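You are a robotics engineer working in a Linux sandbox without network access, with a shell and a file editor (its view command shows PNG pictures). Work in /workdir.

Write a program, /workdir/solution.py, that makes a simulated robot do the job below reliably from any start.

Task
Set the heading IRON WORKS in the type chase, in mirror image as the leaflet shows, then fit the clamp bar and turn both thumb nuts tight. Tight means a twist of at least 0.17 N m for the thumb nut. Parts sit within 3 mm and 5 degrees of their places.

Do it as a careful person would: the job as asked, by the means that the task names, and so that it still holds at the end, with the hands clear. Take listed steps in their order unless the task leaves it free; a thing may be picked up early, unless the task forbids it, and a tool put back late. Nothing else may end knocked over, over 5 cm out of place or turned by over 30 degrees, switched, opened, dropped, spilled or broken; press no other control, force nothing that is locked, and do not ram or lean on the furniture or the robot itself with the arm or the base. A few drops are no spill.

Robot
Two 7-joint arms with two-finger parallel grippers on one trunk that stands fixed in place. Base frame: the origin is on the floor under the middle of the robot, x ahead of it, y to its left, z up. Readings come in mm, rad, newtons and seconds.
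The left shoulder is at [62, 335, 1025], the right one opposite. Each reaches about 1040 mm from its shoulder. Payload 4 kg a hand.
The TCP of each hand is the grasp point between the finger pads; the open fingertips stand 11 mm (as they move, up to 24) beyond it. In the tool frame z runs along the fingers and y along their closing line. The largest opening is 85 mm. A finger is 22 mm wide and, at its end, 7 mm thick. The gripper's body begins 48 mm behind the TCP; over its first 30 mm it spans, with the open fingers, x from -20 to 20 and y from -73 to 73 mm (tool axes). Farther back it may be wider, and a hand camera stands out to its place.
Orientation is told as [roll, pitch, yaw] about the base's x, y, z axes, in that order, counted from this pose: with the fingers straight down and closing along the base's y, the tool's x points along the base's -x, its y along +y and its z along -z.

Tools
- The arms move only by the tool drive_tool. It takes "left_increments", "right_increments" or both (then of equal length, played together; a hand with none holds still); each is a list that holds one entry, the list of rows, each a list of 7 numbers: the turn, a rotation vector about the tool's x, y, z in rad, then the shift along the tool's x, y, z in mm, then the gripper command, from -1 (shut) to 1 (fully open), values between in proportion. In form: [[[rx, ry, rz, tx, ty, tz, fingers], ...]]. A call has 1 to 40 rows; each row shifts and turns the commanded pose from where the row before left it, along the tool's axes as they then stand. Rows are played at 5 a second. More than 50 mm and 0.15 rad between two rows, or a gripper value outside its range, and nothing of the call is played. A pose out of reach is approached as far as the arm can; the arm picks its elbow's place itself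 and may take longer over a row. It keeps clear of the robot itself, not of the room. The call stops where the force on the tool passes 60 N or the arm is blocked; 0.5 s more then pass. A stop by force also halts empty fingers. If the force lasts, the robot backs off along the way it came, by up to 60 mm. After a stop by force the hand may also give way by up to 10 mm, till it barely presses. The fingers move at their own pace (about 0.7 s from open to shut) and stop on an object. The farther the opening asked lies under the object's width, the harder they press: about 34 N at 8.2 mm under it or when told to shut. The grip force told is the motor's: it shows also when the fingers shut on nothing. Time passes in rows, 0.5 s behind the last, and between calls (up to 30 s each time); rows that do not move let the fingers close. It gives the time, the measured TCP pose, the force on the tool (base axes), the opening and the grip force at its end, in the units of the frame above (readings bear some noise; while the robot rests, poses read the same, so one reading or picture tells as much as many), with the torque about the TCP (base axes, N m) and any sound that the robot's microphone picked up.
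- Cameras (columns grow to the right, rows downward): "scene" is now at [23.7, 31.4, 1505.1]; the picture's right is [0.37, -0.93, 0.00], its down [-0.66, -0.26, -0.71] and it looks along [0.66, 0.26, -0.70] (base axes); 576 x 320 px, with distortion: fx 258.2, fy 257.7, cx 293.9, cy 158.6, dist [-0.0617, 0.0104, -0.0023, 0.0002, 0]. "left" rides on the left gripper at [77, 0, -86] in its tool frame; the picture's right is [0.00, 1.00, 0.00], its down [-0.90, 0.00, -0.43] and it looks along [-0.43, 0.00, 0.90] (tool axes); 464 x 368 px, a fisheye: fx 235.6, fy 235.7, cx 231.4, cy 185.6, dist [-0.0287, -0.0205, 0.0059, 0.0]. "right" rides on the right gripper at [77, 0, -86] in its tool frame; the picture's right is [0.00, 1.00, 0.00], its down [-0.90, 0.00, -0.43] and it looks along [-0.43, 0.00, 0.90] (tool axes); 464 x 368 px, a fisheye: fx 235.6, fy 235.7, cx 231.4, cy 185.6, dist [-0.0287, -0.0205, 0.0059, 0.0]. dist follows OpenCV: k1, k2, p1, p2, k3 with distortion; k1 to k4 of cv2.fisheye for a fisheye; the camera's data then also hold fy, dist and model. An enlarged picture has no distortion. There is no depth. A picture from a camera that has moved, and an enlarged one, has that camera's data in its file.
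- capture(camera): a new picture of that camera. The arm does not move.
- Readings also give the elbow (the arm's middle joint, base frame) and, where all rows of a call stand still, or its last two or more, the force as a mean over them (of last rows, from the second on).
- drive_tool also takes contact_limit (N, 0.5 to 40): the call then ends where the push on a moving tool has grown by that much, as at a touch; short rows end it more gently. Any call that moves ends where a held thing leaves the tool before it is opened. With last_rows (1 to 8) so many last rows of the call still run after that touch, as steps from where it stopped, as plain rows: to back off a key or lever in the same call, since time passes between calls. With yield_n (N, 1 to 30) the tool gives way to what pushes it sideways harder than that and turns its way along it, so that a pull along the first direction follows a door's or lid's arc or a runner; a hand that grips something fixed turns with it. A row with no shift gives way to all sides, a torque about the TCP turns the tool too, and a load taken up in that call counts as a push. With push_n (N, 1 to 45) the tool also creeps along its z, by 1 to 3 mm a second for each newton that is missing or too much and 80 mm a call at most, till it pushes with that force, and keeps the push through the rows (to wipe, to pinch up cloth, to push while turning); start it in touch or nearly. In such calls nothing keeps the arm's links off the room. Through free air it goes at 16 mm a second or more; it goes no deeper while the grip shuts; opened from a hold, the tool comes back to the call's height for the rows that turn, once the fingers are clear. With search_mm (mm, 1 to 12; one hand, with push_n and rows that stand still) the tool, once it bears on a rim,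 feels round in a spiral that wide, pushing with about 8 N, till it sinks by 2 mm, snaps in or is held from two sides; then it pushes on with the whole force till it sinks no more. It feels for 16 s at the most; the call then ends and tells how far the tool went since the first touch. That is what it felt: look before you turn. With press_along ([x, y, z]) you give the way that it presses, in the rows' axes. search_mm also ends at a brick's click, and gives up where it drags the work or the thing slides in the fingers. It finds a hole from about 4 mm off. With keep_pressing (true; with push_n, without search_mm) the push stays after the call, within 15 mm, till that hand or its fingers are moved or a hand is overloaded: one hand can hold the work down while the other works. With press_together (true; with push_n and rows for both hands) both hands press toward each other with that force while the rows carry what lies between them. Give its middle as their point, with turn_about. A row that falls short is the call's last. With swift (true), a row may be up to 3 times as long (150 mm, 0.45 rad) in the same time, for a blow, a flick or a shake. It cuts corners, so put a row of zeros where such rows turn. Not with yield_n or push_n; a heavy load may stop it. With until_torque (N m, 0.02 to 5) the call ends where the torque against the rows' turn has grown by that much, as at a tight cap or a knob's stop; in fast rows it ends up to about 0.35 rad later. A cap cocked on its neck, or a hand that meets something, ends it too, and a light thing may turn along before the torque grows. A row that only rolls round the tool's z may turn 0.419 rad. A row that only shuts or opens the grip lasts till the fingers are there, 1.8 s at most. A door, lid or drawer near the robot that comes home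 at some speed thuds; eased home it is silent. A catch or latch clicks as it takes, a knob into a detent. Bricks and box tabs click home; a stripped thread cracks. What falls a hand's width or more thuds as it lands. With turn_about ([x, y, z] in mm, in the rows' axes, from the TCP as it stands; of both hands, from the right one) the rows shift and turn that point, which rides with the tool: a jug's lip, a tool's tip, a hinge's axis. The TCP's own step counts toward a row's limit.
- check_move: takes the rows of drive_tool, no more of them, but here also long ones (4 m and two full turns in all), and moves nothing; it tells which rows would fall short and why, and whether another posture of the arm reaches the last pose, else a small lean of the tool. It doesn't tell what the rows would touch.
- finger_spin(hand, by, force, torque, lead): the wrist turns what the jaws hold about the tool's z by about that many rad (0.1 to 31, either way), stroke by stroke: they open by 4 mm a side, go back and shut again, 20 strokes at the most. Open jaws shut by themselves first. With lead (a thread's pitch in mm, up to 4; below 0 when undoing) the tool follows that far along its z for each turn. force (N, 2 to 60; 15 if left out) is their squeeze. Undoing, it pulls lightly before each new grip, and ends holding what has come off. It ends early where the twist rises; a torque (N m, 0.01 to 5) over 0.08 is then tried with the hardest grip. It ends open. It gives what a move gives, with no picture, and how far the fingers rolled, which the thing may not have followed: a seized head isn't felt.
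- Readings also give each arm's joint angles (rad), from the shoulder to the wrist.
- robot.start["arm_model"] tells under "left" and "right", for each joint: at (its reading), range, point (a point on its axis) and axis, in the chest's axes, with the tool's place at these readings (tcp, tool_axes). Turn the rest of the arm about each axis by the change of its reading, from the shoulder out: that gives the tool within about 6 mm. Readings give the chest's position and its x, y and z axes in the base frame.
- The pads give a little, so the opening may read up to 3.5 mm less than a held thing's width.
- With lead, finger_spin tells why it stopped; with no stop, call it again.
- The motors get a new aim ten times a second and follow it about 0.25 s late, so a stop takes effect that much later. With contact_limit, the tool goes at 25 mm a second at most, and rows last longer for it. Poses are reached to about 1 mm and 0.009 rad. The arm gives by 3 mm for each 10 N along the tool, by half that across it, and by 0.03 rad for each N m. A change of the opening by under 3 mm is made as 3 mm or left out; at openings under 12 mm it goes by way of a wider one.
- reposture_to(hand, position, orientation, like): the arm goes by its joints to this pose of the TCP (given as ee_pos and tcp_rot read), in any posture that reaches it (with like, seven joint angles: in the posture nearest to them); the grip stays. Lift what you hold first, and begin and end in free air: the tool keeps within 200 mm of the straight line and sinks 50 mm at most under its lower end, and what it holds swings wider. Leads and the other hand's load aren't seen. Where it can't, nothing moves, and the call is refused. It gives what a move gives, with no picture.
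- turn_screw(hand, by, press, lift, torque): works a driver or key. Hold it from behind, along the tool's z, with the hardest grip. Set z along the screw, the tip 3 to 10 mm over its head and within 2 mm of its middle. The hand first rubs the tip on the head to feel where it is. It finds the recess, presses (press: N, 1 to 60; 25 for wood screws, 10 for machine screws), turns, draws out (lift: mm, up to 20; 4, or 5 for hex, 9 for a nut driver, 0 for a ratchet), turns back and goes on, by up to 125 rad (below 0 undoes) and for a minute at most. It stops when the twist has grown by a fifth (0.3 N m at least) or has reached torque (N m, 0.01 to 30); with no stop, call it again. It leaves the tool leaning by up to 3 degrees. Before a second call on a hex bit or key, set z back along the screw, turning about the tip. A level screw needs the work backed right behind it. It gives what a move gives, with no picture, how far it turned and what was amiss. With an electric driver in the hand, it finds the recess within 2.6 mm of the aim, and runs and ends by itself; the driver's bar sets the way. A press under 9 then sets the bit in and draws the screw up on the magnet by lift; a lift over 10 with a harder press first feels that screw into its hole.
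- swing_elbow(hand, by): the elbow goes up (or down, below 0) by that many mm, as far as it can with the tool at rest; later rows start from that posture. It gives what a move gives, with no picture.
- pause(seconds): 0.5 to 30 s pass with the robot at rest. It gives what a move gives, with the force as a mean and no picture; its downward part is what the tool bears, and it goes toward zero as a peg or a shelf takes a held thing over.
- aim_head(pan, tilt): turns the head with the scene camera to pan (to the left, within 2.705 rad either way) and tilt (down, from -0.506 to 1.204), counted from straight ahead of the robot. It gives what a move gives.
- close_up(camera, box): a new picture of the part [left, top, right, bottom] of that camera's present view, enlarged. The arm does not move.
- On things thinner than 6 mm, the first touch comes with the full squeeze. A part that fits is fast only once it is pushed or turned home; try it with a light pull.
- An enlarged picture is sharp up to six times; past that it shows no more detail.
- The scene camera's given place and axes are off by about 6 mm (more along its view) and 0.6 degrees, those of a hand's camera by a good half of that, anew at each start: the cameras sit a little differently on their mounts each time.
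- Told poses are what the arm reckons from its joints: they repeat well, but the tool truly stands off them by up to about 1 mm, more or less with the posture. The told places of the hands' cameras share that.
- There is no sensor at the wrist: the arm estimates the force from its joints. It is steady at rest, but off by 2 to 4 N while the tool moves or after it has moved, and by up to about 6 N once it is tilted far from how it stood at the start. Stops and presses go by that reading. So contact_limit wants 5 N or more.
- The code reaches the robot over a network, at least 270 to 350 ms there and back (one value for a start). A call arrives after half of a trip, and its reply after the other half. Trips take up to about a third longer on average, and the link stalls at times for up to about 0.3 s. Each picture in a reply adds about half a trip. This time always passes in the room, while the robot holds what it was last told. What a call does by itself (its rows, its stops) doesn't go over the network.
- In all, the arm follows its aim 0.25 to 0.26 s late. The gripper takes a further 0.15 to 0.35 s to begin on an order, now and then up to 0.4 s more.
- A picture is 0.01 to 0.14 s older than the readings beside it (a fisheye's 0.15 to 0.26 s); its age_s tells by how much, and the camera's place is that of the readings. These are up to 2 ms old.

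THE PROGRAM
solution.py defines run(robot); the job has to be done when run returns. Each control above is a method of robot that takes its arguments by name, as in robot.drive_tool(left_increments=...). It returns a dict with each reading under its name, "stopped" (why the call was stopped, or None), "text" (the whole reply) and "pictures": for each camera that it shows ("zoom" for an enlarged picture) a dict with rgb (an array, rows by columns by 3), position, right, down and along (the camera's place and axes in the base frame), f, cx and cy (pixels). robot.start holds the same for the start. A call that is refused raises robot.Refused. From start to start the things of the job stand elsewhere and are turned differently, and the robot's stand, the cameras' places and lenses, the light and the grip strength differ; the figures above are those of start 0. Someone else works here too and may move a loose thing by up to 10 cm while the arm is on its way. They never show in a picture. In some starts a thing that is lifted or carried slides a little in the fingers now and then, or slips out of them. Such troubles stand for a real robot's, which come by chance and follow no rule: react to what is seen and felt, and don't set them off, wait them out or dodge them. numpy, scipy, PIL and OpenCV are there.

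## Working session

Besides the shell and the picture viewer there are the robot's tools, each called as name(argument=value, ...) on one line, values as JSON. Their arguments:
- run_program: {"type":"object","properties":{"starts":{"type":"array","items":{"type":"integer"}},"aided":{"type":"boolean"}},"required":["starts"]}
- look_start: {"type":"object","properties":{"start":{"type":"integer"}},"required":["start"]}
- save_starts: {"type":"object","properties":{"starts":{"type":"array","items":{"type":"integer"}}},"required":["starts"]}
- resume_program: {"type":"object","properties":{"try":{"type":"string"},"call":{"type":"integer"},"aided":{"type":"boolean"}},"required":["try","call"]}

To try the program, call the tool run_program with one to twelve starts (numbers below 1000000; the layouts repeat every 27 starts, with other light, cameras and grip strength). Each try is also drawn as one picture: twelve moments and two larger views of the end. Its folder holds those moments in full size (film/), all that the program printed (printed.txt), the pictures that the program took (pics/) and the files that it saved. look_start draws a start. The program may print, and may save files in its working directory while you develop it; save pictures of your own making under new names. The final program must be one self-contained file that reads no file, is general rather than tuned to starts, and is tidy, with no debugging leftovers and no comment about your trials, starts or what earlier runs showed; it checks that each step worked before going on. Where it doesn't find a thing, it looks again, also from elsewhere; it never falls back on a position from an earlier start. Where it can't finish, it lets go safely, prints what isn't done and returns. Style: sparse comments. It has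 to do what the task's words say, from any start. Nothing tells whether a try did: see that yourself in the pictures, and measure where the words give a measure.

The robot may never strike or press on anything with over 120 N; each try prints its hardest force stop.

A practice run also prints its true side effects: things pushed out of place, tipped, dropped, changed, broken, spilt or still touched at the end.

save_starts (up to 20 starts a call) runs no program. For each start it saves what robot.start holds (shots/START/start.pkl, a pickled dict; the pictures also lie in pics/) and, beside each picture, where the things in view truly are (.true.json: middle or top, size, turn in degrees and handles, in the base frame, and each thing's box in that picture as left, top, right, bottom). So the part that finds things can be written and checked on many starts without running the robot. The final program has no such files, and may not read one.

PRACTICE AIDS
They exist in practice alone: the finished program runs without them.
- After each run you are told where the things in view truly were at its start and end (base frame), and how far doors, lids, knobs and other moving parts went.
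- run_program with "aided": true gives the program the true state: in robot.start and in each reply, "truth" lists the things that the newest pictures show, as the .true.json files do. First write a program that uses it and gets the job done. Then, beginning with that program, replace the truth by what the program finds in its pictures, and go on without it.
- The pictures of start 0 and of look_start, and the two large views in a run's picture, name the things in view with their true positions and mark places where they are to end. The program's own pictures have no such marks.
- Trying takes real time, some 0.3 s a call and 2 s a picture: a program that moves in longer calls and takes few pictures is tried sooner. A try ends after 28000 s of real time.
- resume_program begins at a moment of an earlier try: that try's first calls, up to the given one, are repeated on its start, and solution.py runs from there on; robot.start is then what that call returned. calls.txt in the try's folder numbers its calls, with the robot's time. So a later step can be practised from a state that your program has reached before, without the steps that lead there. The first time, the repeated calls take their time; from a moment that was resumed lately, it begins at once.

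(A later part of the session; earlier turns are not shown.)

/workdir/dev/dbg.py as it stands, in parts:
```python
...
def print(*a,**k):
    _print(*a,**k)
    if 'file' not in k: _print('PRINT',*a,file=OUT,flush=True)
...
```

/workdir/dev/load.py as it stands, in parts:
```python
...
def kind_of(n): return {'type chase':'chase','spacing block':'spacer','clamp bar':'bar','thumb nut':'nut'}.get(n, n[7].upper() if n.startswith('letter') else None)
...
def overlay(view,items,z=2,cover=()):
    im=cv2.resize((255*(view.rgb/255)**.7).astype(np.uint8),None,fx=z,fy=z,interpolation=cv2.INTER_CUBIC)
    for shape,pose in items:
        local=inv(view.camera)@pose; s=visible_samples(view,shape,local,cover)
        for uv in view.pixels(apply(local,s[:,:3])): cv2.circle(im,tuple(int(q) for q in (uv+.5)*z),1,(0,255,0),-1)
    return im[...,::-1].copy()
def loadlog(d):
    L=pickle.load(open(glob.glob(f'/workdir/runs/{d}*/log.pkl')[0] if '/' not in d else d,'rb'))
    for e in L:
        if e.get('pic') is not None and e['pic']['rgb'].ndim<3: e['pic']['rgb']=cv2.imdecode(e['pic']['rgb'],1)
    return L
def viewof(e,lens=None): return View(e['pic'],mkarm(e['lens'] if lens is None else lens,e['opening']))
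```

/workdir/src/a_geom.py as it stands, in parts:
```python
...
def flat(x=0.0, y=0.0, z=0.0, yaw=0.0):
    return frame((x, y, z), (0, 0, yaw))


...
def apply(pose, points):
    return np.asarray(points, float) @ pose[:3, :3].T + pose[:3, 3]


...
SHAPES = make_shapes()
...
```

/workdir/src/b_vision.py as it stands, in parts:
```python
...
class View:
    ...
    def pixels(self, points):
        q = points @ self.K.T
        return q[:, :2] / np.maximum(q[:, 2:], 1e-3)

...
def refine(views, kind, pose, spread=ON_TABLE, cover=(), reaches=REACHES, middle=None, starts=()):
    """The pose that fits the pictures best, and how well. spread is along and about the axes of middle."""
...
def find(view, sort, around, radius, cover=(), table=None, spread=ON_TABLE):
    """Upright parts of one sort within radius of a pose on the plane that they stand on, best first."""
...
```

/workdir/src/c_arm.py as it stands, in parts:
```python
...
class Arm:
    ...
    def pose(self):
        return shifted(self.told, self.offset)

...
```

```bash
cd /workdir && cat summ.txt | cut -c1-260 | head -60
```

```text
--- 0 16
   clamp bar [689.0, 9.0, 745.0] [46.0, 100.0, 10.0] -10.0 0 [740.0, 750.0] 
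   letter e block [690.0, 560.0, 752.0] [18.0, 30.0, 23.0] -90.0 0 [740.0, 763.0] 
   letter i block [795.0, 419.0, 752.0] [13.0, 30.0, 23.0] 180.0 0 [740.0, 763.0] 
   letter k block [604.0, 218.0, 752.0] [24.0, 30.0, 23.0] 41.0 0 [740.0, 763.0] 
   letter n block [622.0, 582.0, 752.0] [28.0, 30.0, 23.0] -44.0 0 [740.0, 763.0] 
   letter o block [557.0, 306.0, 752.0] [26.0, 30.0, 23.0] -17.0 0 [740.0, 763.0] 
   letter o block [670.0, -93.0, 752.0] [26.0, 30.0, 23.0] 45.0 0 [740.0, 763.0] 
   letter r block [671.0, 414.0, 752.0] [22.0, 30.0, 23.0] -118.0 0 [740.0, 763.0] 
   letter r block [836.0, 339.0, 752.0] [22.0, 30.0, 23.0] 110.0 0 [740.0, 763.0] 
   letter s block [629.0, 156.0, 752.0] [20.0, 30.0, 23.0] 85.0 0 [740.0, 763.0] 
   letter w block [814.0, 82.0, 752.0] [36.0, 30.0, 23.0] -60.0 0 [740.0, 763.0] 
   spacing block [547.0, 389.0, 749.0] [20.0, 30.0, 19.0] -17.0 0 [740.0, 759.0] 
   spacing block [608.0, -182.0, 749.0] [20.0, 30.0, 19.0] 52.0 0 [740.0, 759.0] 
   thumb nut [604.0, 354.0, 746.0] [24.0, 24.0, 12.0] 87.0 0 [740.0, 752.0] 
   thumb nut [631.0, 94.0, 746.0] [24.0, 24.0, 12.0] -62.0 0 [740.0, 752.0] 
   type chase [728.0, 260.0, 755.0] [200.0, 110.0, 30.0] -93.0 0 [740.0, 770.0] 
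--- 1 16
   clamp bar [571.0, 104.0, 745.0] [46.0, 100.0, 10.0] 71.0 0 [740.0, 750.0] 
   letter e block [690.0, 560.0, 752.0] [18.0, 30.0, 23.0] -90.0 0 [740.0, 763.0] 
   letter i block [713.0, 443.0, 752.0] [13.0, 30.0, 23.0] 105.0 0 [740.0, 763.0] 
   letter k block [689.0, 0.0, 752.0] [24.0, 30.0, 23.0] 76.0 0 [740.0, 763.0] 
   letter n block [544.0, 412.0, 752.0] [28.0, 30.0, 23.0] -20.0 0 [740.0, 763.0] 
   letter o block [714.0, 643.0, 752.0] [26.0, 30.0, 23.0] -34.0 0 [740.0, 763.0] 
   letter o block [793.0, 105.0, 752.0] [26.0, 30.0, 23.0] -148.0 0 [740.0, 763.0] 
   letter r block [531.0, 243.0, 752.0] [22.0, 30.0, 23.0] -130.0 0 [740.0, 763.0] 
   letter r block [599.0, 333.0, 752.0] [22.0, 30.0, 23.0] 172.0 0 [740.0, 763.0] 
   letter s block [775.0, 507.0, 752.0] [20.0, 30.0, 23.0] 36.0 0 [740.0, 763.0] 
   letter w block [619.0, 195.0, 752.0] [36.0, 30.0, 23.0] -106.0 0 [740.0, 763.0] 
   spacing block [568.0, 13.0, 749.0] [20.0, 30.0, 19.0] 99.0 0 [740.0, 759.0] 
   spacing block [599.0, 500.0, 749.0] [20.0, 30.0, 19.0] 167.0 0 [740.0, 759.0] 
   thumb nut [611.0, 262.0, 746.0] [24.0, 24.0, 12.0] -52.0 0 [740.0, 752.0] 
   thumb nut [659.0, -105.0, 746.0] [24.0, 24.0, 12.0] 101.0 0 [740.0, 752.0] 
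   type chase [732.0, 279.0, 755.0] [200.0, 110.0, 30.0] -81.0 0 [740.0, 770.0] 
--- 2 16
   clamp bar [562.0, -104.0, 745.0] [46.0, 100.0, 10.0] -21.0 0 [740.0, 750.0] 
   letter e block [690.0, 560.0, 752.0] [18.0, 30.0, 23.0] -90.0 0 [740.0, 763.0] 
   letter i block [579.0, 408.0, 752.0] [13.0, 30.0, 23.0] -131.0 0 [740.0, 763.0] 
   letter k block [798.0, 47.0, 752.0] [24.0, 30.0, 23.0] 79.0 0 [740.0, 763.0] 
   letter n block [587.0, 242.0, 752.0] [28.0, 30.0, 23.0] -70.0 0 [740.0, 763.0] 
   letter o block [739.0, -100.0, 752.0] [26.0, 30.0, 23.0] -106.0 0 [740.0, 763.0] 
   letter o block [772.0, 443.0, 752.0] [26.0, 30.0, 23.0] 75.0 0 [740.0, 763.0] 
   letter r block [587.0, 669.0, 752.0] [22.0, 30.0, 23.0] -99.0 0 [740.0, 763.0] 
   letter r block [726.0, 389.0, 752.0] [22.0, 30.0, 23.0] 103.0 0 [740.0, 763.0] 
   letter s block [689.0, 465.0, 752.0] [20.0, 30.0, 23.0] 0.0 0 [740.0, 763.0] 
   letter w block [589.0, 15.0, 752.0] [36.0, 30.0, 23.0] 148.0 0 [740.0, 763.0] 
   spacing block [535.0, 328.0, 749.0] [20.0, 30.0, 19.0] 107.0 0 [740.0, 759.0] 
   spacing block [561.0, 183.0, 749.0] [20.0, 30.0, 19.0] -156.0 0 [740.0, 759.0] 
   thumb nut [681.0, 331.0, 746.0] [24.0, 24.0, 12.0] -14.0 0 [740.0, 752.0] 
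   thumb nut [700.0, 23.0, 746.0] [24.0, 24.0, 12.0] 107.0 0 [740.0, 752.0] 
   type chase [719.0, 187.0, 755.0] [200.0, 110.0, 30.0] -92.0 0 [740.0, 770.0] 
--- 3 16
   clamp bar [662.0, -6.0, 745.0] [46.0, 100.0, 10.0] 152.0 0 [740.0, 750.0] 
   letter e block [690.0, 560.0, 752.0] [18.0, 30.0, 23.0] -90.0 0 [740.0, 763.0] 
   letter i block [715.0, 402.0, 752.0] [13.0, 30.0, 23.0] 106.0 0 [740.0, 763.0] 
   letter k block [746.0, 101.0, 752.0] [24.0, 30.0, 23.0] 61.0 0 [740.0, 763.0] 
   letter n block [677.0, 611.0, 752.0] [28.0, 30.0, 23.0] -66.0 0 [740.0, 763.0] 
   letter o block [552.0, 317.0, 752.0] [26.0, 30.0, 23.0] 20.0 0 [740.0, 763.0] 
   letter o block [556.0, -5.0, 752.0] [26.0, 30.0, 23.0] 124.0 0 [740.0, 763.0] 
   letter r block [564.0, 375.0, 752.0] [22.0, 30.0, 23.0] 111.0 0 [740.0, 763.0] 
```

```bash
cd /workdir && cat runs/012_start12/trace.txt | cut -c1-200 | tail -n +251; echo ------; grep -n "fit_bar\|PRINT\|carry\|line_up" runs/012_start3/trace.txt | tail -40 | cut -c1-200
```

```text
240 fit_block l t 452.4 [650.7, 240.0, 786.3] F [0.5, -1.4, 0.3] op 30.0 q7 0.2 
241 push_home<fit_block l t 455.2 [654.8, 238.4, 786.4] F [-2.0, 0.0, 0.8] op 30.0 q7 0.1 stopped in row 9 (left hand): the force on the tool changed by as much
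242 fingers<release<fit_block l t 457.1 [654.8, 238.4, 786.5] F [-0.5, -1.0, 0.3] op 33.7 q7 0.2 
243 fit_block l t 458.6 [654.9, 237.9, 821.9] F [0.0, -1.3, 0.3] op 33.7 q7 0.2 
244 pic 62 fit_block
REPORT S in line 2 [ 0.83 -0.09 -0.01] 0.6 q 0.83
245 go<recheck<shift l t 462.4 [723.2, -54.9, 826.8] F [-3.8, -0.6, -0.8] op 57.7 q7 0.5 
246 pic 63 recheck<shift<take
247 pick<shift<take l t 464.7 [722.2, -56.7, 792.9] F [-1.2, -1.5, 0.5] op 57.7 q7 0.5 
248 pick<shift<take l t 467.0 [722.4, -56.3, 766.9] F [-0.8, -0.3, 0.7] op 57.7 q7 0.5 
249 fingers<pick<shift l t 468.5 [722.4, -56.3, 767.4] F [-1.9, 0.2, 1.5] op 45.9 q7 0.5 
250 carry<put_down<shift l t 470.8 [667.0, 6.0, 805.0] F [-0.1, -0.9, -0.8] op 45.9 q7 0.5 
251 put_down<shift<take l t 472.0 [667.0, 5.4, 781.6] F [-1.6, 1.2, -2.1] op 45.9 q7 0.5 
252 put_down<shift<take l t 473.9 [667.2, 5.5, 767.3] F [-1.3, 0.1, -0.8] op 45.9 q7 0.5 
253 fingers<release<put_down l t 475.3 [667.2, 5.5, 767.2] F [-1.4, -0.6, 0.0] op 54.0 q7 0.5 
254 rise<put_down<shift l t 476.7 [667.3, 5.7, 810.1] F [-1.1, -0.1, -1.4] op 54.0 q7 0.5 
255 go<recheck<take l t 478.8 [673.1, -2.6, 827.4] F [-0.8, 0.3, 0.8] op 58.1 q7 0.4 
256 pic 64 recheck<take
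257 pick<take l t 481.4 [669.4, -3.6, 793.0] F [-0.8, -0.9, -0.4] op 58.1 q7 0.4 
258 pick<take l t 483.7 [668.9, -3.7, 768.0] F [-1.6, -1.4, -0.8] op 58.1 q7 0.4 
259 fingers<pick<take l t 485.6 [669.0, -3.6, 768.9] F [-1.5, -0.3, 1.5] op 45.9 q7 0.4 
260 carry l t 490.5 [635.0, 276.6, 806.6] F [-1.1, -1.9, 0.2] op 45.9 q7 -1.1 
261 pic 65 line_up
262 pic 66 line_up
263 fit_bar l t 492.9 [634.9, 276.4, 802.6] F [-0.6, -1.1, -0.4] op 45.9 q7 -1.1 
264 fit_bar l t 494.7 [634.5, 277.3, 798.8] F [-0.4, -1.8, 1.3] op 45.9 q7 -1.1 stopped in row 3 (left hand): the force on the tool changed by as much
PRINT clamp bar: it did not go over the studs
265 carry<put_down<recover l t 497.4 [686.2, 414.1, 806.2] F [-1.1, -0.5, -1.5] op 45.9 q7 -0.9 
266 put_down<recover l t 498.6 [686.7, 413.7, 783.2] F [1.0, 0.4, -0.8] op 45.9 q7 -0.9 
267 put_down<recover l t 500.5 [686.8, 413.9, 768.9] F [1.1, -1.2, 1.4] op 45.9 q7 -0.9 
268 fingers<release<put_down l t 502.0 [686.9, 413.9, 768.9] F [0.9, -1.0, 2.1] op 54.4 q7 -0.9 
269 rise<put_down<recover l t 503.2 [687.1, 413.8, 808.0] F [0.3, 0.3, -0.5] op 54.4 q7 -0.9 
270 go<recheck<take l t 509.1 [686.9, 413.7, 828.3] F [0.2, -1.0, -0.6] op 58.5 q7 1.9 
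271 pic 67 recheck<take
272 pick<take l t 515.8 [682.7, 401.9, 794.1] F [-1.1, -1.7, 1.0] op 58.5 q7 -0.9 
273 pick<take l t 518.1 [682.7, 402.3, 767.6] F [-0.1, 0.5, 1.8] op 58.5 q7 -0.9 
274 fingers<pick<take l t 520.0 [682.8, 402.3, 768.0] F [0.1, 0.7, 2.1] op 45.9 q7 -0.9 
275 carry l t 526.3 [633.9, 277.4, 805.7] F [0.5, -0.3, -1.8] op 45.9 q7 1.6 
276 pic 68 line_up
277 pic 69 line_up
278 fit_bar l t 528.8 [634.3, 277.4, 801.4] F [-1.1, -0.5, -0.3] op 45.9 q7 1.6 
279 fit_bar l t 530.4 [634.1, 277.9, 792.5] F [-0.7, -0.6, -0.5] op 45.9 q7 1.6 
280 fingers<release<fit_bar l t 532.3 [634.2, 277.1, 793.0] F [-0.4, -0.1, 1.1] op 52.5 q7 1.6 
281 fit_bar l t 533.8 [634.0, 277.1, 828.3] F [0.0, 0.1, -0.6] op 52.5 q7 1.6 
282 pic 70 fit_bar
REPORT clamp bar [-0.28 -0.05 -0.1 ] -0.2 q 0.75
283 go<recheck<take l t 538.3 [641.6, 112.5, 827.8] F [-0.6, -0.3, 0.0] op 36.3 q7 -0.0 
284 pic 71 recheck<take
285 pick<take l t 540.4 [642.2, 111.8, 793.2] F [-0.7, -0.3, 0.7] op 36.3 q7 -0.0 
286 pick<take l t 542.8 [641.9, 112.4, 767.7] F [1.1, -1.1, -0.2] op 36.3 q7 -0.0 
287 fingers<pick<take l t 544.2 [641.9, 112.3, 767.8] F [1.2, -1.3, -0.1] op 23.7 q7 -0.0 
288 carry l t 547.3 [634.7, 302.5, 805.1] F [0.3, -0.5, -0.6] op 23.7 q7 0.0 
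289 pic 72 line_up
290 pic 73 line_up
291 fit_nut l t 549.8 [635.4, 303.4, 801.2] F [-0.6, -0.4, 0.8] op 23.7 q7 0.0 
292 fit_nut l t 551.8 [635.2, 302.9, 795.3] F [1.5, -1.5, 0.8] op 23.7 q7 0.0 stopped in row 6 (left hand): the force on the tool changed by as much
293 fit_nut l t 614.2 [634.8, 303.0, 792.4] F [0.3, -2.1, -0.1] op 35.1 q7 2.8  fingers rolled=15.882 strokes=6
294 fit_nut l t 685.2 [634.8, 302.8, 791.1] F [1.3, -0.7, 0.2] op 35.1 q7 2.8  fingers rolled=15.708 strokes=6
295 fit_nut l t 725.0 [636.0, 303.3, 790.9] F [-0.1, -1.8, 0.7] op 35.1 q7 2.0 the twist at the wrist rose to the torque asked for fingers rolled=5.62 strokes=4
296 fit_nut l t 726.5 [635.7, 302.7, 826.0] F [-0.1, -2.3, 0.5] op 35.1 q7 2.0 
297 pic 74 fit_nut
REPORT thumb nut 1 [-0.66 -0.59 -0.02] 0.1 q 0.54
298 park<use<go l t 733.5 [393.2, 501.4, 1060.5] F [0.6, -2.1, -0.9] op 35.1 q7 0.0 
299 go<recheck<shift r t 738.4 [804.6, -100.9, 830.1] F [2.3, 0.5, -0.8] op 38.1 q7 -0.4 
300 pic 75 recheck<shift<take
301 park<use<go r t 744.4 [391.1, -501.9, 1060.8] F [1.0, 0.5, -1.0] op 38.1 q7 0.1 
302 go<seek<shift l t 749.7 [773.8, -80.9, 927.0] F [-2.8, -0.3, -0.4] op 85.1 q7 -0.1 
303 pic 76 seek<shift<take
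304 park<use<go l t 756.8 [393.0, 502.5, 1059.6] F [0.7, -1.6, -0.5] op 85.1 q7 0.0 
305 go<recheck<shift r t 761.7 [806.3, -101.5, 830.0] F [0.8, -0.1, -0.3] op 38.1 q7 -0.4 
306 pic 77 recheck<shift<take
307 park<use<go r t 767.7 [392.0, -502.6, 1062.3] F [1.8, 0.0, -0.1] op 38.1 q7 0.1 
308 go<seek<shift l t 773.0 [777.2, -79.6, 927.8] F [-2.0, -0.8, -1.9] op 85.1 q7 -0.1 
309 pic 78 seek<shift<take
310 park<use<go l t 780.2 [392.4, 501.9, 1059.7] F [0.8, -3.0, -0.9] op 85.1 q7 0.0 
311 go<recheck<shift r t 785.1 [806.0, -102.6, 829.5] F [-0.2, 0.1, -0.5] op 38.1 q7 -0.4 
312 pic 79 recheck<shift<take
313 park<use<go r t 791.2 [391.4, -502.5, 1061.0] F [0.4, 0.3, 0.1] op 38.1 q7 0.1 
314 go<seek<shift l t 796.5 [777.9, -80.1, 928.1] F [-2.0, 0.0, -0.7] op 85.1 q7 -0.1 
315 pic 80 seek<shift<take
316 park<use<go l t 803.6 [392.9, 502.0, 1060.3] F [0.0, -3.1, 0.0] op 85.1 q7 0.0 
317 go<recheck<shift r t 808.5 [806.3, -101.8, 829.6] F [1.8, 0.0, -0.5] op 38.1 q7 -0.3 
318 pic 81 recheck<shift<take
319 park<use<go r t 814.6 [391.8, -503.1, 1060.5] F [2.1, -0.7, -0.2] op 38.1 q7 0.1 
320 go<seek<shift l t 819.8 [777.2, -81.0, 927.9] F [-0.7, -1.3, -2.2] op 85.1 q7 -0.1 
321 pic 82 seek<shift<take
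322 park<use<go l t 826.9 [393.8, 501.0, 1060.3] F [-0.3, -1.8, -0.5] op 85.1 q7 0.0 
323 go<recheck<shift r t 831.8 [806.2, -101.1, 829.6] F [1.1, 0.8, 0.4] op 38.1 q7 -0.4 
324 pic 83 recheck<shift<take
325 park<use<go r t 837.9 [391.0, -502.6, 1059.9] F [0.7, -0.7, -0.5] op 38.1 q7 0.1 
326 go<seek<shift l t 843.3 [777.6, -81.1, 928.2] F [-1.5, -0.7, -1.8] op 85.1 q7 -0.1 
327 pic 84 seek<shift<take
328 park<use<go l t 850.5 [392.3, 501.7, 1059.2] F [0.5, -1.4, 1.1] op 85.1 q7 0.0 
329 go<recheck<shift r t 855.4 [806.0, -101.7, 830.0] F [0.0, 0.3, 0.3] op 38.1 q7 -0.3 
330 pic 85 recheck<shift<take
331 park<use<go r t 861.4 [391.4, -503.4, 1060.8] F [0.8, -0.3, 0.4] op 38.1 q7 0.1 
332 go<seek<shift l t 866.7 [776.4, -80.9, 927.2] F [-2.3, 0.1, -1.1] op 85.1 q7 -0.2 
333 pic 86 seek<shift<take
334 park<use<go l t 873.8 [394.5, 502.3, 1060.1] F [0.1, -1.4, 0.0] op 85.1 q7 -0.0 
335 go<recheck<shift r t 878.6 [805.8, -101.7, 830.0] F [-0.3, 0.7, -0.4] op 38.1 q7 -0.3 
336 pic 87 recheck<shift<take
337 park<use<go r t 884.7 [392.0, -502.7, 1061.7] F [1.0, -0.3, -0.7] op 38.1 q7 0.1 
338 go<seek<shift l t 890.0 [776.5, -81.6, 927.5] F [-3.1, -1.3, -0.5] op 85.1 q7 -0.1 
339 pic 88 seek<shift<take
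340 park<use<go l t 897.1 [392.6, 501.8, 1059.2] F [0.8, -0.8, 0.7] op 85.1 q7 -0.0 
341 go<recheck<shift r t 902.0 [806.3, -100.3, 830.7] F [1.3, 0.1, 1.5] op 38.1 q7 -0.3 
342 pic 89 recheck<shift<take
343 pick<shift<take r t 904.5 [807.9, -103.2, 795.5] F [0.2, 0.9, 1.2] op 38.1 q7 -0.3 
344 pick<shift<take r t 906.8 [808.3, -102.8, 770.1] F [1.9, 0.0, 1.1] op 38.1 q7 -0.3 
345 fingers<pick<shift r t 908.5 [808.4, -102.9, 770.3] F [2.1, 1.0, 0.8] op 23.7 q7 -0.3 
346 carry<put_down<shift r t 911.9 [692.0, 63.7, 807.0] F [-0.5, -0.7, 0.1] op 23.7 q7 -0.6 
347 put_down<shift<take r t 913.1 [691.0, 64.2, 784.6] F [2.6, -0.7, 0.8] op 23.7 q7 -0.7 
348 put_down<shift<take r t 915.0 [691.7, 63.4, 770.1] F [1.7, 0.0, 1.6] op 23.7 q7 -0.7 
349 fingers<release<put_down r t 916.5 [691.7, 63.4, 770.2] F [1.9, 0.2, 2.1] op 32.6 q7 -0.7 
350 rise<put_down<shift r t 917.7 [691.8, 63.0, 813.9] F [0.5, -0.2, -1.0] op 32.6 q7 -0.6 
351 park<use<go r t 923.5 [391.2, -502.9, 1060.8] F [1.7, -1.3, -0.7] op 32.6 q7 0.1 
352 go<recheck<take l t 928.2 [699.5, 61.7, 827.2] F [-0.5, -0.6, -0.8] op 35.5 q7 -0.0 
353 pic 90 recheck<take
354 go<seek<take l t 931.1 [669.9, 74.7, 928.9] F [-1.3, -0.4, -0.9] op 85.1 q7 -0.3 
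355 pic 91 seek<take
356 go<recheck<take l t 934.7 [697.2, 63.5, 827.1] F [0.1, -1.2, -0.1] op 35.5 q7 -0.0 
357 pic 92 recheck<take
PRINT thumb nut 2: it could not be picked up
358 go<recheck<take l t 937.0 [697.1, 63.5, 827.0] F [0.2, -1.4, -0.3] op 35.5 q7 -0.0 
359 pic 93 recheck<take
360 go<seek<take l t 939.9 [668.1, 75.5, 929.4] F [-2.0, -0.4, -2.2] op 85.1 q7 -0.3 
361 pic 94 seek<take
362 go<recheck<take l t 943.6 [697.6, 63.3, 827.2] F [0.7, -1.5, -0.7] op 35.9 q7 -0.0 
363 pic 95 recheck<take
364 pick<take l t 945.8 [697.6, 63.0, 793.2] F [-0.4, -1.2, 1.0] op 35.9 q7 -0.0 
365 pick<take l t 948.2 [697.6, 62.7, 767.0] F [-0.3, -1.1, 0.9] op 35.9 q7 -0.1 
366 fingers<pick<take l t 949.8 [697.3, 62.3, 767.7] F [0.5, -0.9, 2.3] op 23.7 q7 -0.1 
367 carry l t 953.1 [615.0, 246.5, 804.9] F [0.7, -1.5, -1.7] op 23.7 q7 -0.2 
368 pic 96 line_up
369 pic 97 line_up
370 fit_nut l t 955.5 [614.5, 246.8, 800.7] F [0.0, -1.8, 0.5] op 23.7 q7 -0.2 
371 fit_nut l t 957.6 [615.2, 246.5, 795.1] F [-2.1, -0.4, 3.4] op 23.7 q7 -0.2 
372 fit_nut l t 1020.6 [613.5, 246.9, 792.2] F [-0.5, -1.5, -1.2] op 35.1 q7 2.9  fingers rolled=16.057 strokes=6
373 fit_nut l t 1091.5 [613.7, 247.0, 790.0] F [0.4, -0.5, -0.3] op 35.1 q7 2.8  fingers rolled=15.533 strokes=6
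374 fit_nut l t 1139.7 [613.9, 246.7, 789.0] F [1.0, -1.2, -0.8] op 35.1 q7 0.3 the twist at the wrist rose to the torque asked for fingers rolled=6.283 strokes=5
375 fit_nut l t 1141.2 [614.1, 246.5, 824.1] F [0.9, -1.8, -0.1] op 35.1 q7 0.3 
376 pic 98 fit_nut
REPORT thumb nut 2 [ 0.88 -0.17 -0.01] -0.0 q 0.62
377 park l t 1146.0 [391.2, 500.7, 1060.2] F [0.7, -1.1, 0.4] op 35.1 q7 0.1 
real 1473 cpu 29
------
86:81 carry l t 171.8 [742.5, 228.2, 813.5] F [2.2, -2.3, -0.7] op 30.0 q7 -1.6 
87:82 pic 26 line_up
88:83 pic 27 line_up
102:96 carry l t 198.5 [742.3, 255.6, 812.6] F [1.3, 0.4, -1.3] op 30.0 q7 -1.6 
103:97 pic 30 line_up
104:98 pic 31 line_up
118:111 carry<put_down<shift l t 225.2 [687.4, 411.8, 806.3] F [3.0, -0.4, -0.9] op 19.6 q7 0.9 
128:121 carry l t 244.2 [742.7, 282.3, 813.3] F [2.0, -1.0, -0.1] op 30.0 q7 -1.5 
129:122 pic 35 line_up
130:123 pic 36 line_up
144:136 carry<put_down<shift l t 270.6 [603.7, 250.8, 806.0] F [1.9, -0.3, -0.8] op 36.0 q7 1.4 
154:146 carry l t 291.4 [696.7, 179.0, 813.1] F [1.3, 1.2, -1.2] op 30.0 q7 1.2 
155:147 pic 40 line_up
156:148 pic 41 line_up
170:161 carry l t 317.3 [697.3, 209.7, 812.2] F [1.0, 1.6, 0.2] op 30.0 q7 -1.5 
171:162 pic 44 line_up
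172:163 pic 45 line_up
186:176 carry l t 346.2 [697.8, 235.2, 812.9] F [1.0, 1.6, -0.9] op 30.0 q7 -1.5 
187:177 pic 48 line_up
188:178 pic 49 line_up
202:191 carry<put_down<shift l t 371.2 [708.5, 92.0, 808.8] F [3.8, 0.4, -1.3] op 24.0 q7 0.2 
212:201 carry l t 392.9 [698.0, 257.7, 813.4] F [2.4, -2.6, -0.9] op 30.0 q7 1.4 
213:202 pic 53 line_up
214:203 pic 54 line_up
228:216 carry l t 418.7 [697.6, 276.8, 812.4] F [3.0, 1.2, -0.4] op 30.0 q7 -1.4 
229:217 pic 57 line_up
230:218 pic 58 line_up
244:231 carry l t 448.1 [710.6, 195.3, 827.7] F [0.3, -4.0, 2.7] op 37.6 q7 0.4 stopped in row 14 (left hand): the held thing left the tool; the comma
245:232 fingers<check_hold<carry l t 450.2 [711.7, 196.4, 828.4] F [2.7, 0.4, -1.1] op 50.4 q7 0.4 
246:PRINT clamp bar: it slipped out of the fingers
247:PRINT clamp bar: there is no way to move it
248:PRINT clamp bar: there is no way to move it
249:PRINT clamp bar: there is no way to move it
250:PRINT clamp bar: there is no way to move it
251:PRINT clamp bar: there is no way to move it
252:PRINT clamp bar: there is no way to move it
253:PRINT clamp bar: there is no way to move it
254:PRINT clamp bar: there is no way to move it
255:PRINT clamp bar: there is no way to move it
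256:PRINT Stopped: gave up on the clamp bar
```

View /workdir/runs/012_start12/film.png

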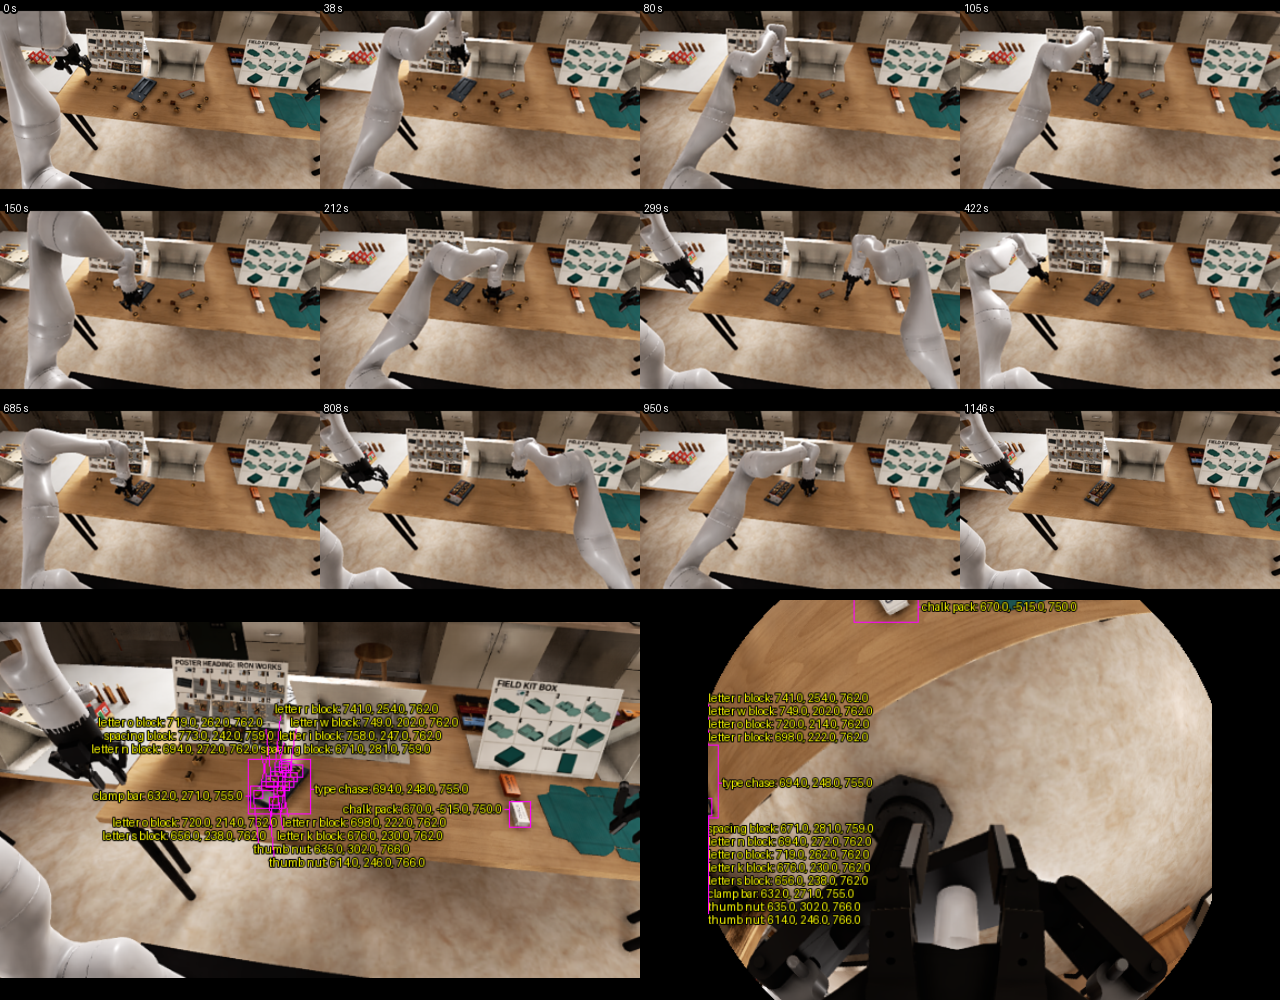

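```bash
cd /workdir && cat > /tmp/n1.py <<'E'
import sys; sys.path.insert(0,'dev')
from load import *
L=loadlog('012_start12')
ims=[]
for i in (71,75,77,89,90,92,72,96,74):
    e=L[i]; v=viewof(e)
    T=[t for t in e['truth'] if t['name']=='thumb nut']
    items=[]
    for t in T:
        p=flat(*t['centre'][:2],t['centre'][2]-6)
        if i not in (72,96,74):
          p[2,3]=e['level']
          print(i,e['tag'],t['centre'],[(q.pose[:2,3],round(q.score,2)) for q in find(v,'nut',p,65)])
        q,qq=refine([v],'nut',p); print('   ',q[:3,3],qq)
        items.append((SHAPES['nut'],q))
    im=overlay(v,items,z=3)
    c=v.pixels(apply(inv(v.camera),[q[:3,3]+[0,0,6]]))[0]*3
    r=int(3*v.K[0,0]*20/ (inv(v.camera)@q)[2,3])
    crop=cv2.getRectSubPix(im,(2*r,2*r),tuple(map(float,c)))
    ims.append(cv2.resize(crop,(330,330),interpolation=cv2.INTER_AREA))
cv2.imwrite('/tmp/a.png',np.vstack([np.hstack(ims[k:k+3]) for k in (0,3,6)]))
E
python /tmp/n1.py
```

```text
71 recheck<take [642.0, 112.0, 746.0] [(array([641.93, 113.41]), np.float64(0.63))]
    [642.36 113.17 740.6 ] 0.6336949123599664
71 recheck<take [813.0, -103.0, 746.0] []
    [ 813.  -103.   740.6] 0.0
75 recheck<shift<take [635.0, 303.0, 766.0] []
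    [635.  303.  740.6] 0.0
75 recheck<shift<take [813.0, -103.0, 746.0] [(array([ 814.52, -102.93]), np.float64(0.57))]
    [ 814.5  -102.89  740.6 ] 0.47129838714505184
77 recheck<shift<take [635.0, 303.0, 766.0] []
    [635.  303.  740.6] 0.0
77 recheck<shift<take [813.0, -103.0, 746.0] [(array([ 815.  , -102.71]), np.float64(0.55))]
    [ 814.8  -102.72  740.6 ] 0.4191405513499043
89 recheck<shift<take [635.0, 303.0, 766.0] []
    [635.  303.  740.6] 0.0
89 recheck<shift<take [813.0, -103.0, 746.0] [(array([ 814.87, -102.7 ]), np.float64(0.6))]
    [ 814.83 -102.71  740.6 ] 0.5098628147993938
90 recheck<take [635.0, 303.0, 766.0] []
    [635.  303.  740.6] 0.0
90 recheck<take [696.0, 63.0, 746.0] [(array([692.29,  66.1 ]), np.float64(0.43))]
    [696.52  64.06 740.6 ] 0.5813348581556415
92 recheck<take [635.0, 303.0, 766.0] []
    [635.  303.  740.6] 0.0
92 recheck<take [696.0, 63.0, 746.0] [(array([696.43,  64.04]), np.float64(0.66))]
    [696.45  64.01 740.6 ] 0.6415306725462929
    [634.12 303.48 776.98] 0.5081967213114754
    [ 813. -103.  740.] 0.0
    [635. 303. 760.] 0.0
    [613.23 247.43 776.99] 0.40608270820535597
    [634.75 303.53 759.99] 0.5262326069416539
    [ 813. -103.  740.] 0.0
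```

View /tmp/a.png

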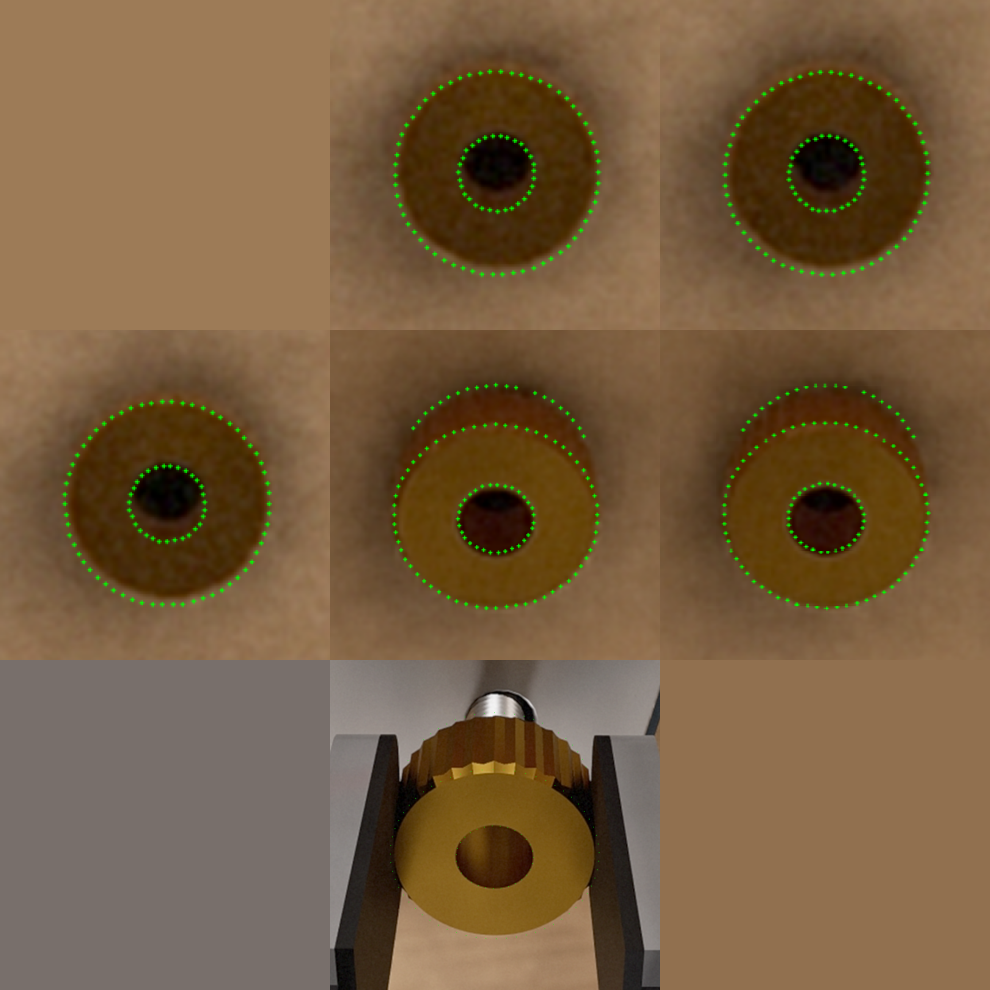

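```bash
cd /workdir && ls runs/010_start21 runs/009_start0; grep -n -B6 -A3 "left the tool" runs/010_start21/printed.txt runs/010_start21/trace.txt 2>/dev/null | cut -c1-220 | head -60; echo; grep -n -B7 -A8 "did not close" runs/012_start3/trace.txt runs/012_start16/trace.txt | cut -c1-200
```

```text
runs/009_start0:
calls.txt
film
film.png
log.pkl
pics
printed.txt
solution.py

runs/010_start21:
calls.txt
film
film.png
log.pkl
pics
printed.txt
solution.py
runs/010_start21/printed.txt-37-slide | None pos [738.21 230.88 802.33] F [-6.8  4.1 21.3] op 30.1 38.1 q7 -1.663 1.9 t 108.2
runs/010_start21/printed.txt-38-rel | None pos [738.11 231.18 802.63] F [-0.5 -2.3  1.3] op 33.6 0.2 q7 -1.663 1.9 t 110.8
runs/010_start21/printed.txt-39-check [-2.67  0.4   2.2 ] 0.32 chase [-0.14 -0.22 -0.3 ] 0.84
runs/010_start21/printed.txt-40-===== O 38
runs/010_start21/printed.txt-41-pick fit [-0.55 -0.43 -0.11] 0.66
runs/010_start21/printed.txt-42-grip | None pos [542.77  86.55 777.41] F [-1.2 -1.   4.2] op 30.1 37.3 q7 -0.557 0.71 t 122.2
runs/010_start21/printed.txt:43:carry | stopped in row 5 (left hand): the held thing left the tool; the commanded pose is now the measured one pos [590.57 128.65 816.91] F [-0.9 -1.3  1.7] op 19.5 0.0 q7 -0.791 0.99 t 12
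runs/010_start21/printed.txt-44-held [ 0.4   0.34 -0.32] [-0.17  0.38  0.02] 0.25 chase [-0.59 -1.48  0.05] 0.47
runs/010_start21/printed.txt-45-down | stopped in row 3 (left hand): the force on the tool changed by as much as was asked; the commanded pose now lies on the row's line, as far along as the tool got pos [731.58 251.17 7
runs/010_start21/printed.txt-46-height [-2.11  0.52 10.56]
--
runs/010_start21/printed.txt-83-slide | None pos [684.39 270.8  787.1 ] F [-3.4  0.4  4.3] op 30.1 37.8 q7 -1.477 1.85 t 208.1
runs/010_start21/printed.txt-84-rel | None pos [684.39 269.7  786.3 ] F [-1.4 -1.1  1.2] op 33.9 0.0 q7 -1.477 1.85 t 209.8
runs/010_start21/printed.txt-85-check [ 1.35  0.28 -1.78] 0.69 chase [-0.14  0.31  0.08] 0.75
runs/010_start21/printed.txt-86-===== S 50
runs/010_start21/printed.txt-87-pick fit [-1.55 -0.99 -0.09] 0.78
runs/010_start21/printed.txt-88-grip | None pos [577.81 429.8  777.89] F [-0.6 -0.5  2.7] op 30.1 37.0 q7 0.456 -0.26 t 221.7
runs/010_start21/printed.txt:89:carry | stopped in row 12 (left hand): the held thing left the tool; the commanded pose is now the measured one pos [656.31 326.7  818.19] F [-2.1 -1.8  0. ] op 19.5 0.1 q7 -0.946 1.31 t 2
runs/010_start21/printed.txt-90-held [-0.79 -0.03  1.42] [-0.02 -5.06 -0.05] 0.1 chase [ 0.31 -0.05 -0.07] 0.69
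runs/010_start21/printed.txt-91-down | None pos [680.24 292.87 784.33] F [ 0.8 -1.1  4.3] op 19.5 0.0 q7 -1.464 1.81 t 229.9
runs/010_start21/printed.txt-92-height [-2.37  0.01 -0.12]

runs/012_start3/trace.txt-20-SURVEY level 740.13 lens [-0.97  2.2   2.45  0.02  0.53 -0.32] [('spacer', 817, 413, 0.91), ('spacer', 625, 348, 0.9), ('S', 752, 455, 0.88), ('I', 714, 401, 0.86), ('E', 
runs/012_start3/trace.txt-21-20 go<recheck<take l t 59.5 [625.9, 349.2, 837.2] F [2.8, -0.7, 0.2] op 42.4 q7 -1.9 
runs/012_start3/trace.txt-22-21 pic 10 recheck<take
runs/012_start3/trace.txt-23-22 pick<take l t 62.1 [624.1, 350.4, 802.5] F [2.7, 1.4, -1.2] op 42.4 q7 -1.9 
runs/012_start3/trace.txt-24-23 pick<take l t 64.4 [623.8, 349.9, 776.4] F [3.2, -0.4, 0.5] op 42.4 q7 -1.9 
runs/012_start3/trace.txt-25-24 fingers<pick<take l t 65.9 [623.9, 349.9, 776.6] F [3.1, -0.3, 0.6] op 20.4 q7 -1.9 
runs/012_start3/trace.txt-26-25 fingers<pick<take l t 67.6 [623.9, 350.0, 776.6] F [3.1, -0.4, 0.5] op 42.4 q7 -1.9 
runs/012_start3/trace.txt:27:PRINT spacer in line 1: the fingers did not close on it
runs/012_start3/trace.txt-28-26 rise<recover l t 68.7 [624.5, 349.7, 811.0] F [1.4, 0.6, -0.9] op 42.4 q7 -1.9 
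runs/012_start3/trace.txt-29-27 go<recheck<take l t 70.2 [624.5, 349.7, 836.0] F [2.2, -0.9, -0.7] op 42.4 q7 -1.9 
runs/012_start3/trace.txt-30-28 pic 11 recheck<take
runs/012_start3/trace.txt-31-29 go<seek<take l t 76.3 [593.2, 348.5, 929.8] F [2.0, -0.2, -0.4] op 85.2 q7 -0.1 
runs/012_start3/trace.txt-32-30 pic 12 seek<take
runs/012_start3/trace.txt-33-31 go<recheck<take l t 83.6 [598.8, 419.4, 835.8] F [1.2, -0.9, 0.5] op 36.4 q7 -1.9 
runs/012_start3/trace.txt-34-32 pic 13 recheck<take
runs/012_start3/trace.txt-35-33 pick<take l t 85.7 [595.9, 420.2, 802.2] F [2.3, 0.3, -1.0] op 36.4 q7 -1.8 
--
runs/012_start16/trace.txt-132-PRINT spacer in line 1: the chase was not where it had been
runs/012_start16/trace.txt-133-125 go<recheck<take l t 257.5 [705.8, 82.8, 835.6] F [-0.1, -0.2, 0.0] op 42.8 q7 -1.7 
runs/012_start16/trace.txt-134-126 pic 38 recheck<take
runs/012_start16/trace.txt-135-127 pick<take l t 259.7 [696.0, 84.3, 801.6] F [1.2, -0.7, 0.1] op 42.8 q7 -1.7 
runs/012_start16/trace.txt-136-128 pick<take l t 261.9 [696.5, 85.1, 775.5] F [0.4, 0.9, 0.7] op 42.8 q7 -1.7 
runs/012_start16/trace.txt-137-129 fingers<pick<take l t 263.3 [696.6, 85.1, 775.7] F [0.4, 1.0, 0.6] op 19.6 q7 -1.7 
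runs/012_start16/trace.txt-138-130 fingers<pick<take l t 264.7 [696.6, 85.1, 775.6] F [0.3, 1.0, 0.6] op 41.6 q7 -1.7 
runs/012_start16/trace.txt:139:PRINT spacer in line 1: the fingers did not close on it
runs/012_start16/trace.txt-140-131 rise<recover l t 265.8 [697.1, 84.6, 809.5] F [0.3, 0.3, 0.3] op 41.6 q7 -1.7 
runs/012_start16/trace.txt-141-132 go<recheck<take l t 267.2 [696.1, 84.8, 836.0] F [0.0, -1.1, -0.1] op 41.6 q7 -1.7 
runs/012_start16/trace.txt-142-133 pic 39 recheck<take
runs/012_start16/trace.txt-143-134 go<seek<take l t 272.8 [667.4, 95.8, 929.7] F [-0.8, -0.3, -1.4] op 85.3 q7 -0.0 
runs/012_start16/trace.txt-144-135 pic 40 seek<take
runs/012_start16/trace.txt-145-136 go<recheck<take l t 278.6 [660.3, 24.0, 835.3] F [-0.3, -0.3, 0.3] op 42.0 q7 -1.8 
runs/012_start16/trace.txt-146-137 pic 41 recheck<take
runs/012_start16/trace.txt-147-138 pick<take l t 281.0 [651.3, 25.6, 802.0] F [0.5, 1.2, 0.0] op 42.0 q7 -1.8 
```

```bash
cd /workdir && cat > /tmp/mv.py <<'E'
import sys; sys.path.insert(0,'dev')
from load import *
for d in sys.argv[1:]:
    L=loadlog(d); last={}
    print(d)
    for i,e in enumerate(L):
        for t in e['truth'] or []:
            k=t['name']; c=np.array(t['centre'])
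            if not kind_of(k): continue
            prev=last.setdefault(k,[])
            if not any(norm(c-p)<2.5 for p in prev):
                if len(prev)>=(2 if k[:8] in('letter o','letter r','spacing ','thumb nu') else 1) and not (e['held'] and e['held'][0]==kind_of(k)) and 'fit_block' not in e['tag']: print('  pic',i,e['n'],e['tag'],k,c,t['yaw'],'prev',prev[-2:])
                prev.append(c)
E
python /tmp/mv.py 012_start3 012_start16 012_start12 | cut -c1-220; python - <<'E'
import pickle
L=pickle.load(open('/workdir/runs/012_start3/log.pkl','rb'))
print(L[30]['truth'][:2])
E
```

```text
012_start3
  pic 11 28 recheck<take spacing block [597. 419. 749.] 134.0 prev [array([625., 349., 749.]), array([818., 415., 749.])]
  pic 34 117 recheck<take spacing block [694. 407. 749.] -128.0 prev [array([741., 170., 786.]), array([743., 170., 759.])]
  pic 39 142 recheck<take letter w block [605. 242. 752.] 6.0 prev [array([821., 231., 752.])]
  pic 52 197 recheck<take letter k block [710.  91. 752.] 62.0 prev [array([746., 101., 752.])]
012_start16
  pic 13 34 find_chase<line_up spacing block [699.  83. 749.] -96.0 prev [array([733., 484., 749.]), array([707., 160., 787.])]
  pic 33 109 find_chase<line_up spacing block [655.  22. 749.] -97.0 prev [array([707., 160., 787.]), array([699.,  83., 749.])]
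  pic 39 133 recheck<take spacing block [725.  -1. 749.] -102.0 prev [array([699.,  83., 749.]), array([655.,  22., 749.])]
012_start12
  pic 11 29 drag_chase<draw_chase_near type chase [694. 248. 755.] -21.0 prev [array([725., 237., 755.])]
  pic 40 139 recheck<take letter w block [606. -86. 752.] 175.0 prev [array([ 619., -138.,  752.])]
  pic 45 166 recheck<take letter o block [607. -84. 752.] -105.0 prev [array([717., 262., 789.]), array([719., 262., 762.])]
  pic 50 191 recheck<take letter r block [563. 182. 752.] 115.0 prev [array([740., 254., 788.]), array([742., 254., 762.])]
  pic 59 231 recheck<take letter s block [684. 633. 752.] 167.0 prev [array([734., 641., 752.])]
  pic 64 256 recheck<take clamp bar [669.   2. 745.] 33.0 prev [array([726., -58., 745.])]
  pic 67 271 recheck<take clamp bar [685. 409. 745.] 159.0 prev [array([669.,   2., 745.]), array([633., 272., 783.])]
  pic 70 282 fit_bar clamp bar [632. 271. 755.] -21.0 prev [array([685., 409., 745.]), array([631., 270., 782.])]
  pic 74 297 fit_nut thumb nut [635. 303. 766.] 151.0 prev [array([ 813., -103.,  746.]), array([635., 302., 783.])]
  pic 90 353 recheck<take thumb nut [696.  63. 746.] 142.0 prev [array([635., 302., 783.]), array([635., 303., 766.])]
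  pic 98 376 fit_nut thumb nut [614. 246. 766.] 141.0 prev [array([696.,  63., 746.]), array([613., 246., 783.])]
[{'name': 'type chase', 'centre': [720.0, 246.0, 755.0], 'size': [200.0, 110.0, 30.0], 'yaw': -90.0, 'tilt': 0, 'foot_top_z': [740.0, 770.0]}, {'name': 'spacing block', 'centre': [743.0, 170.0, 759.0], 'size': [20.0, 30.0, 19.0], 'yaw': 90.0, 'tilt': 0, 'foot_top_z': [750.0, 769.0]}]
```

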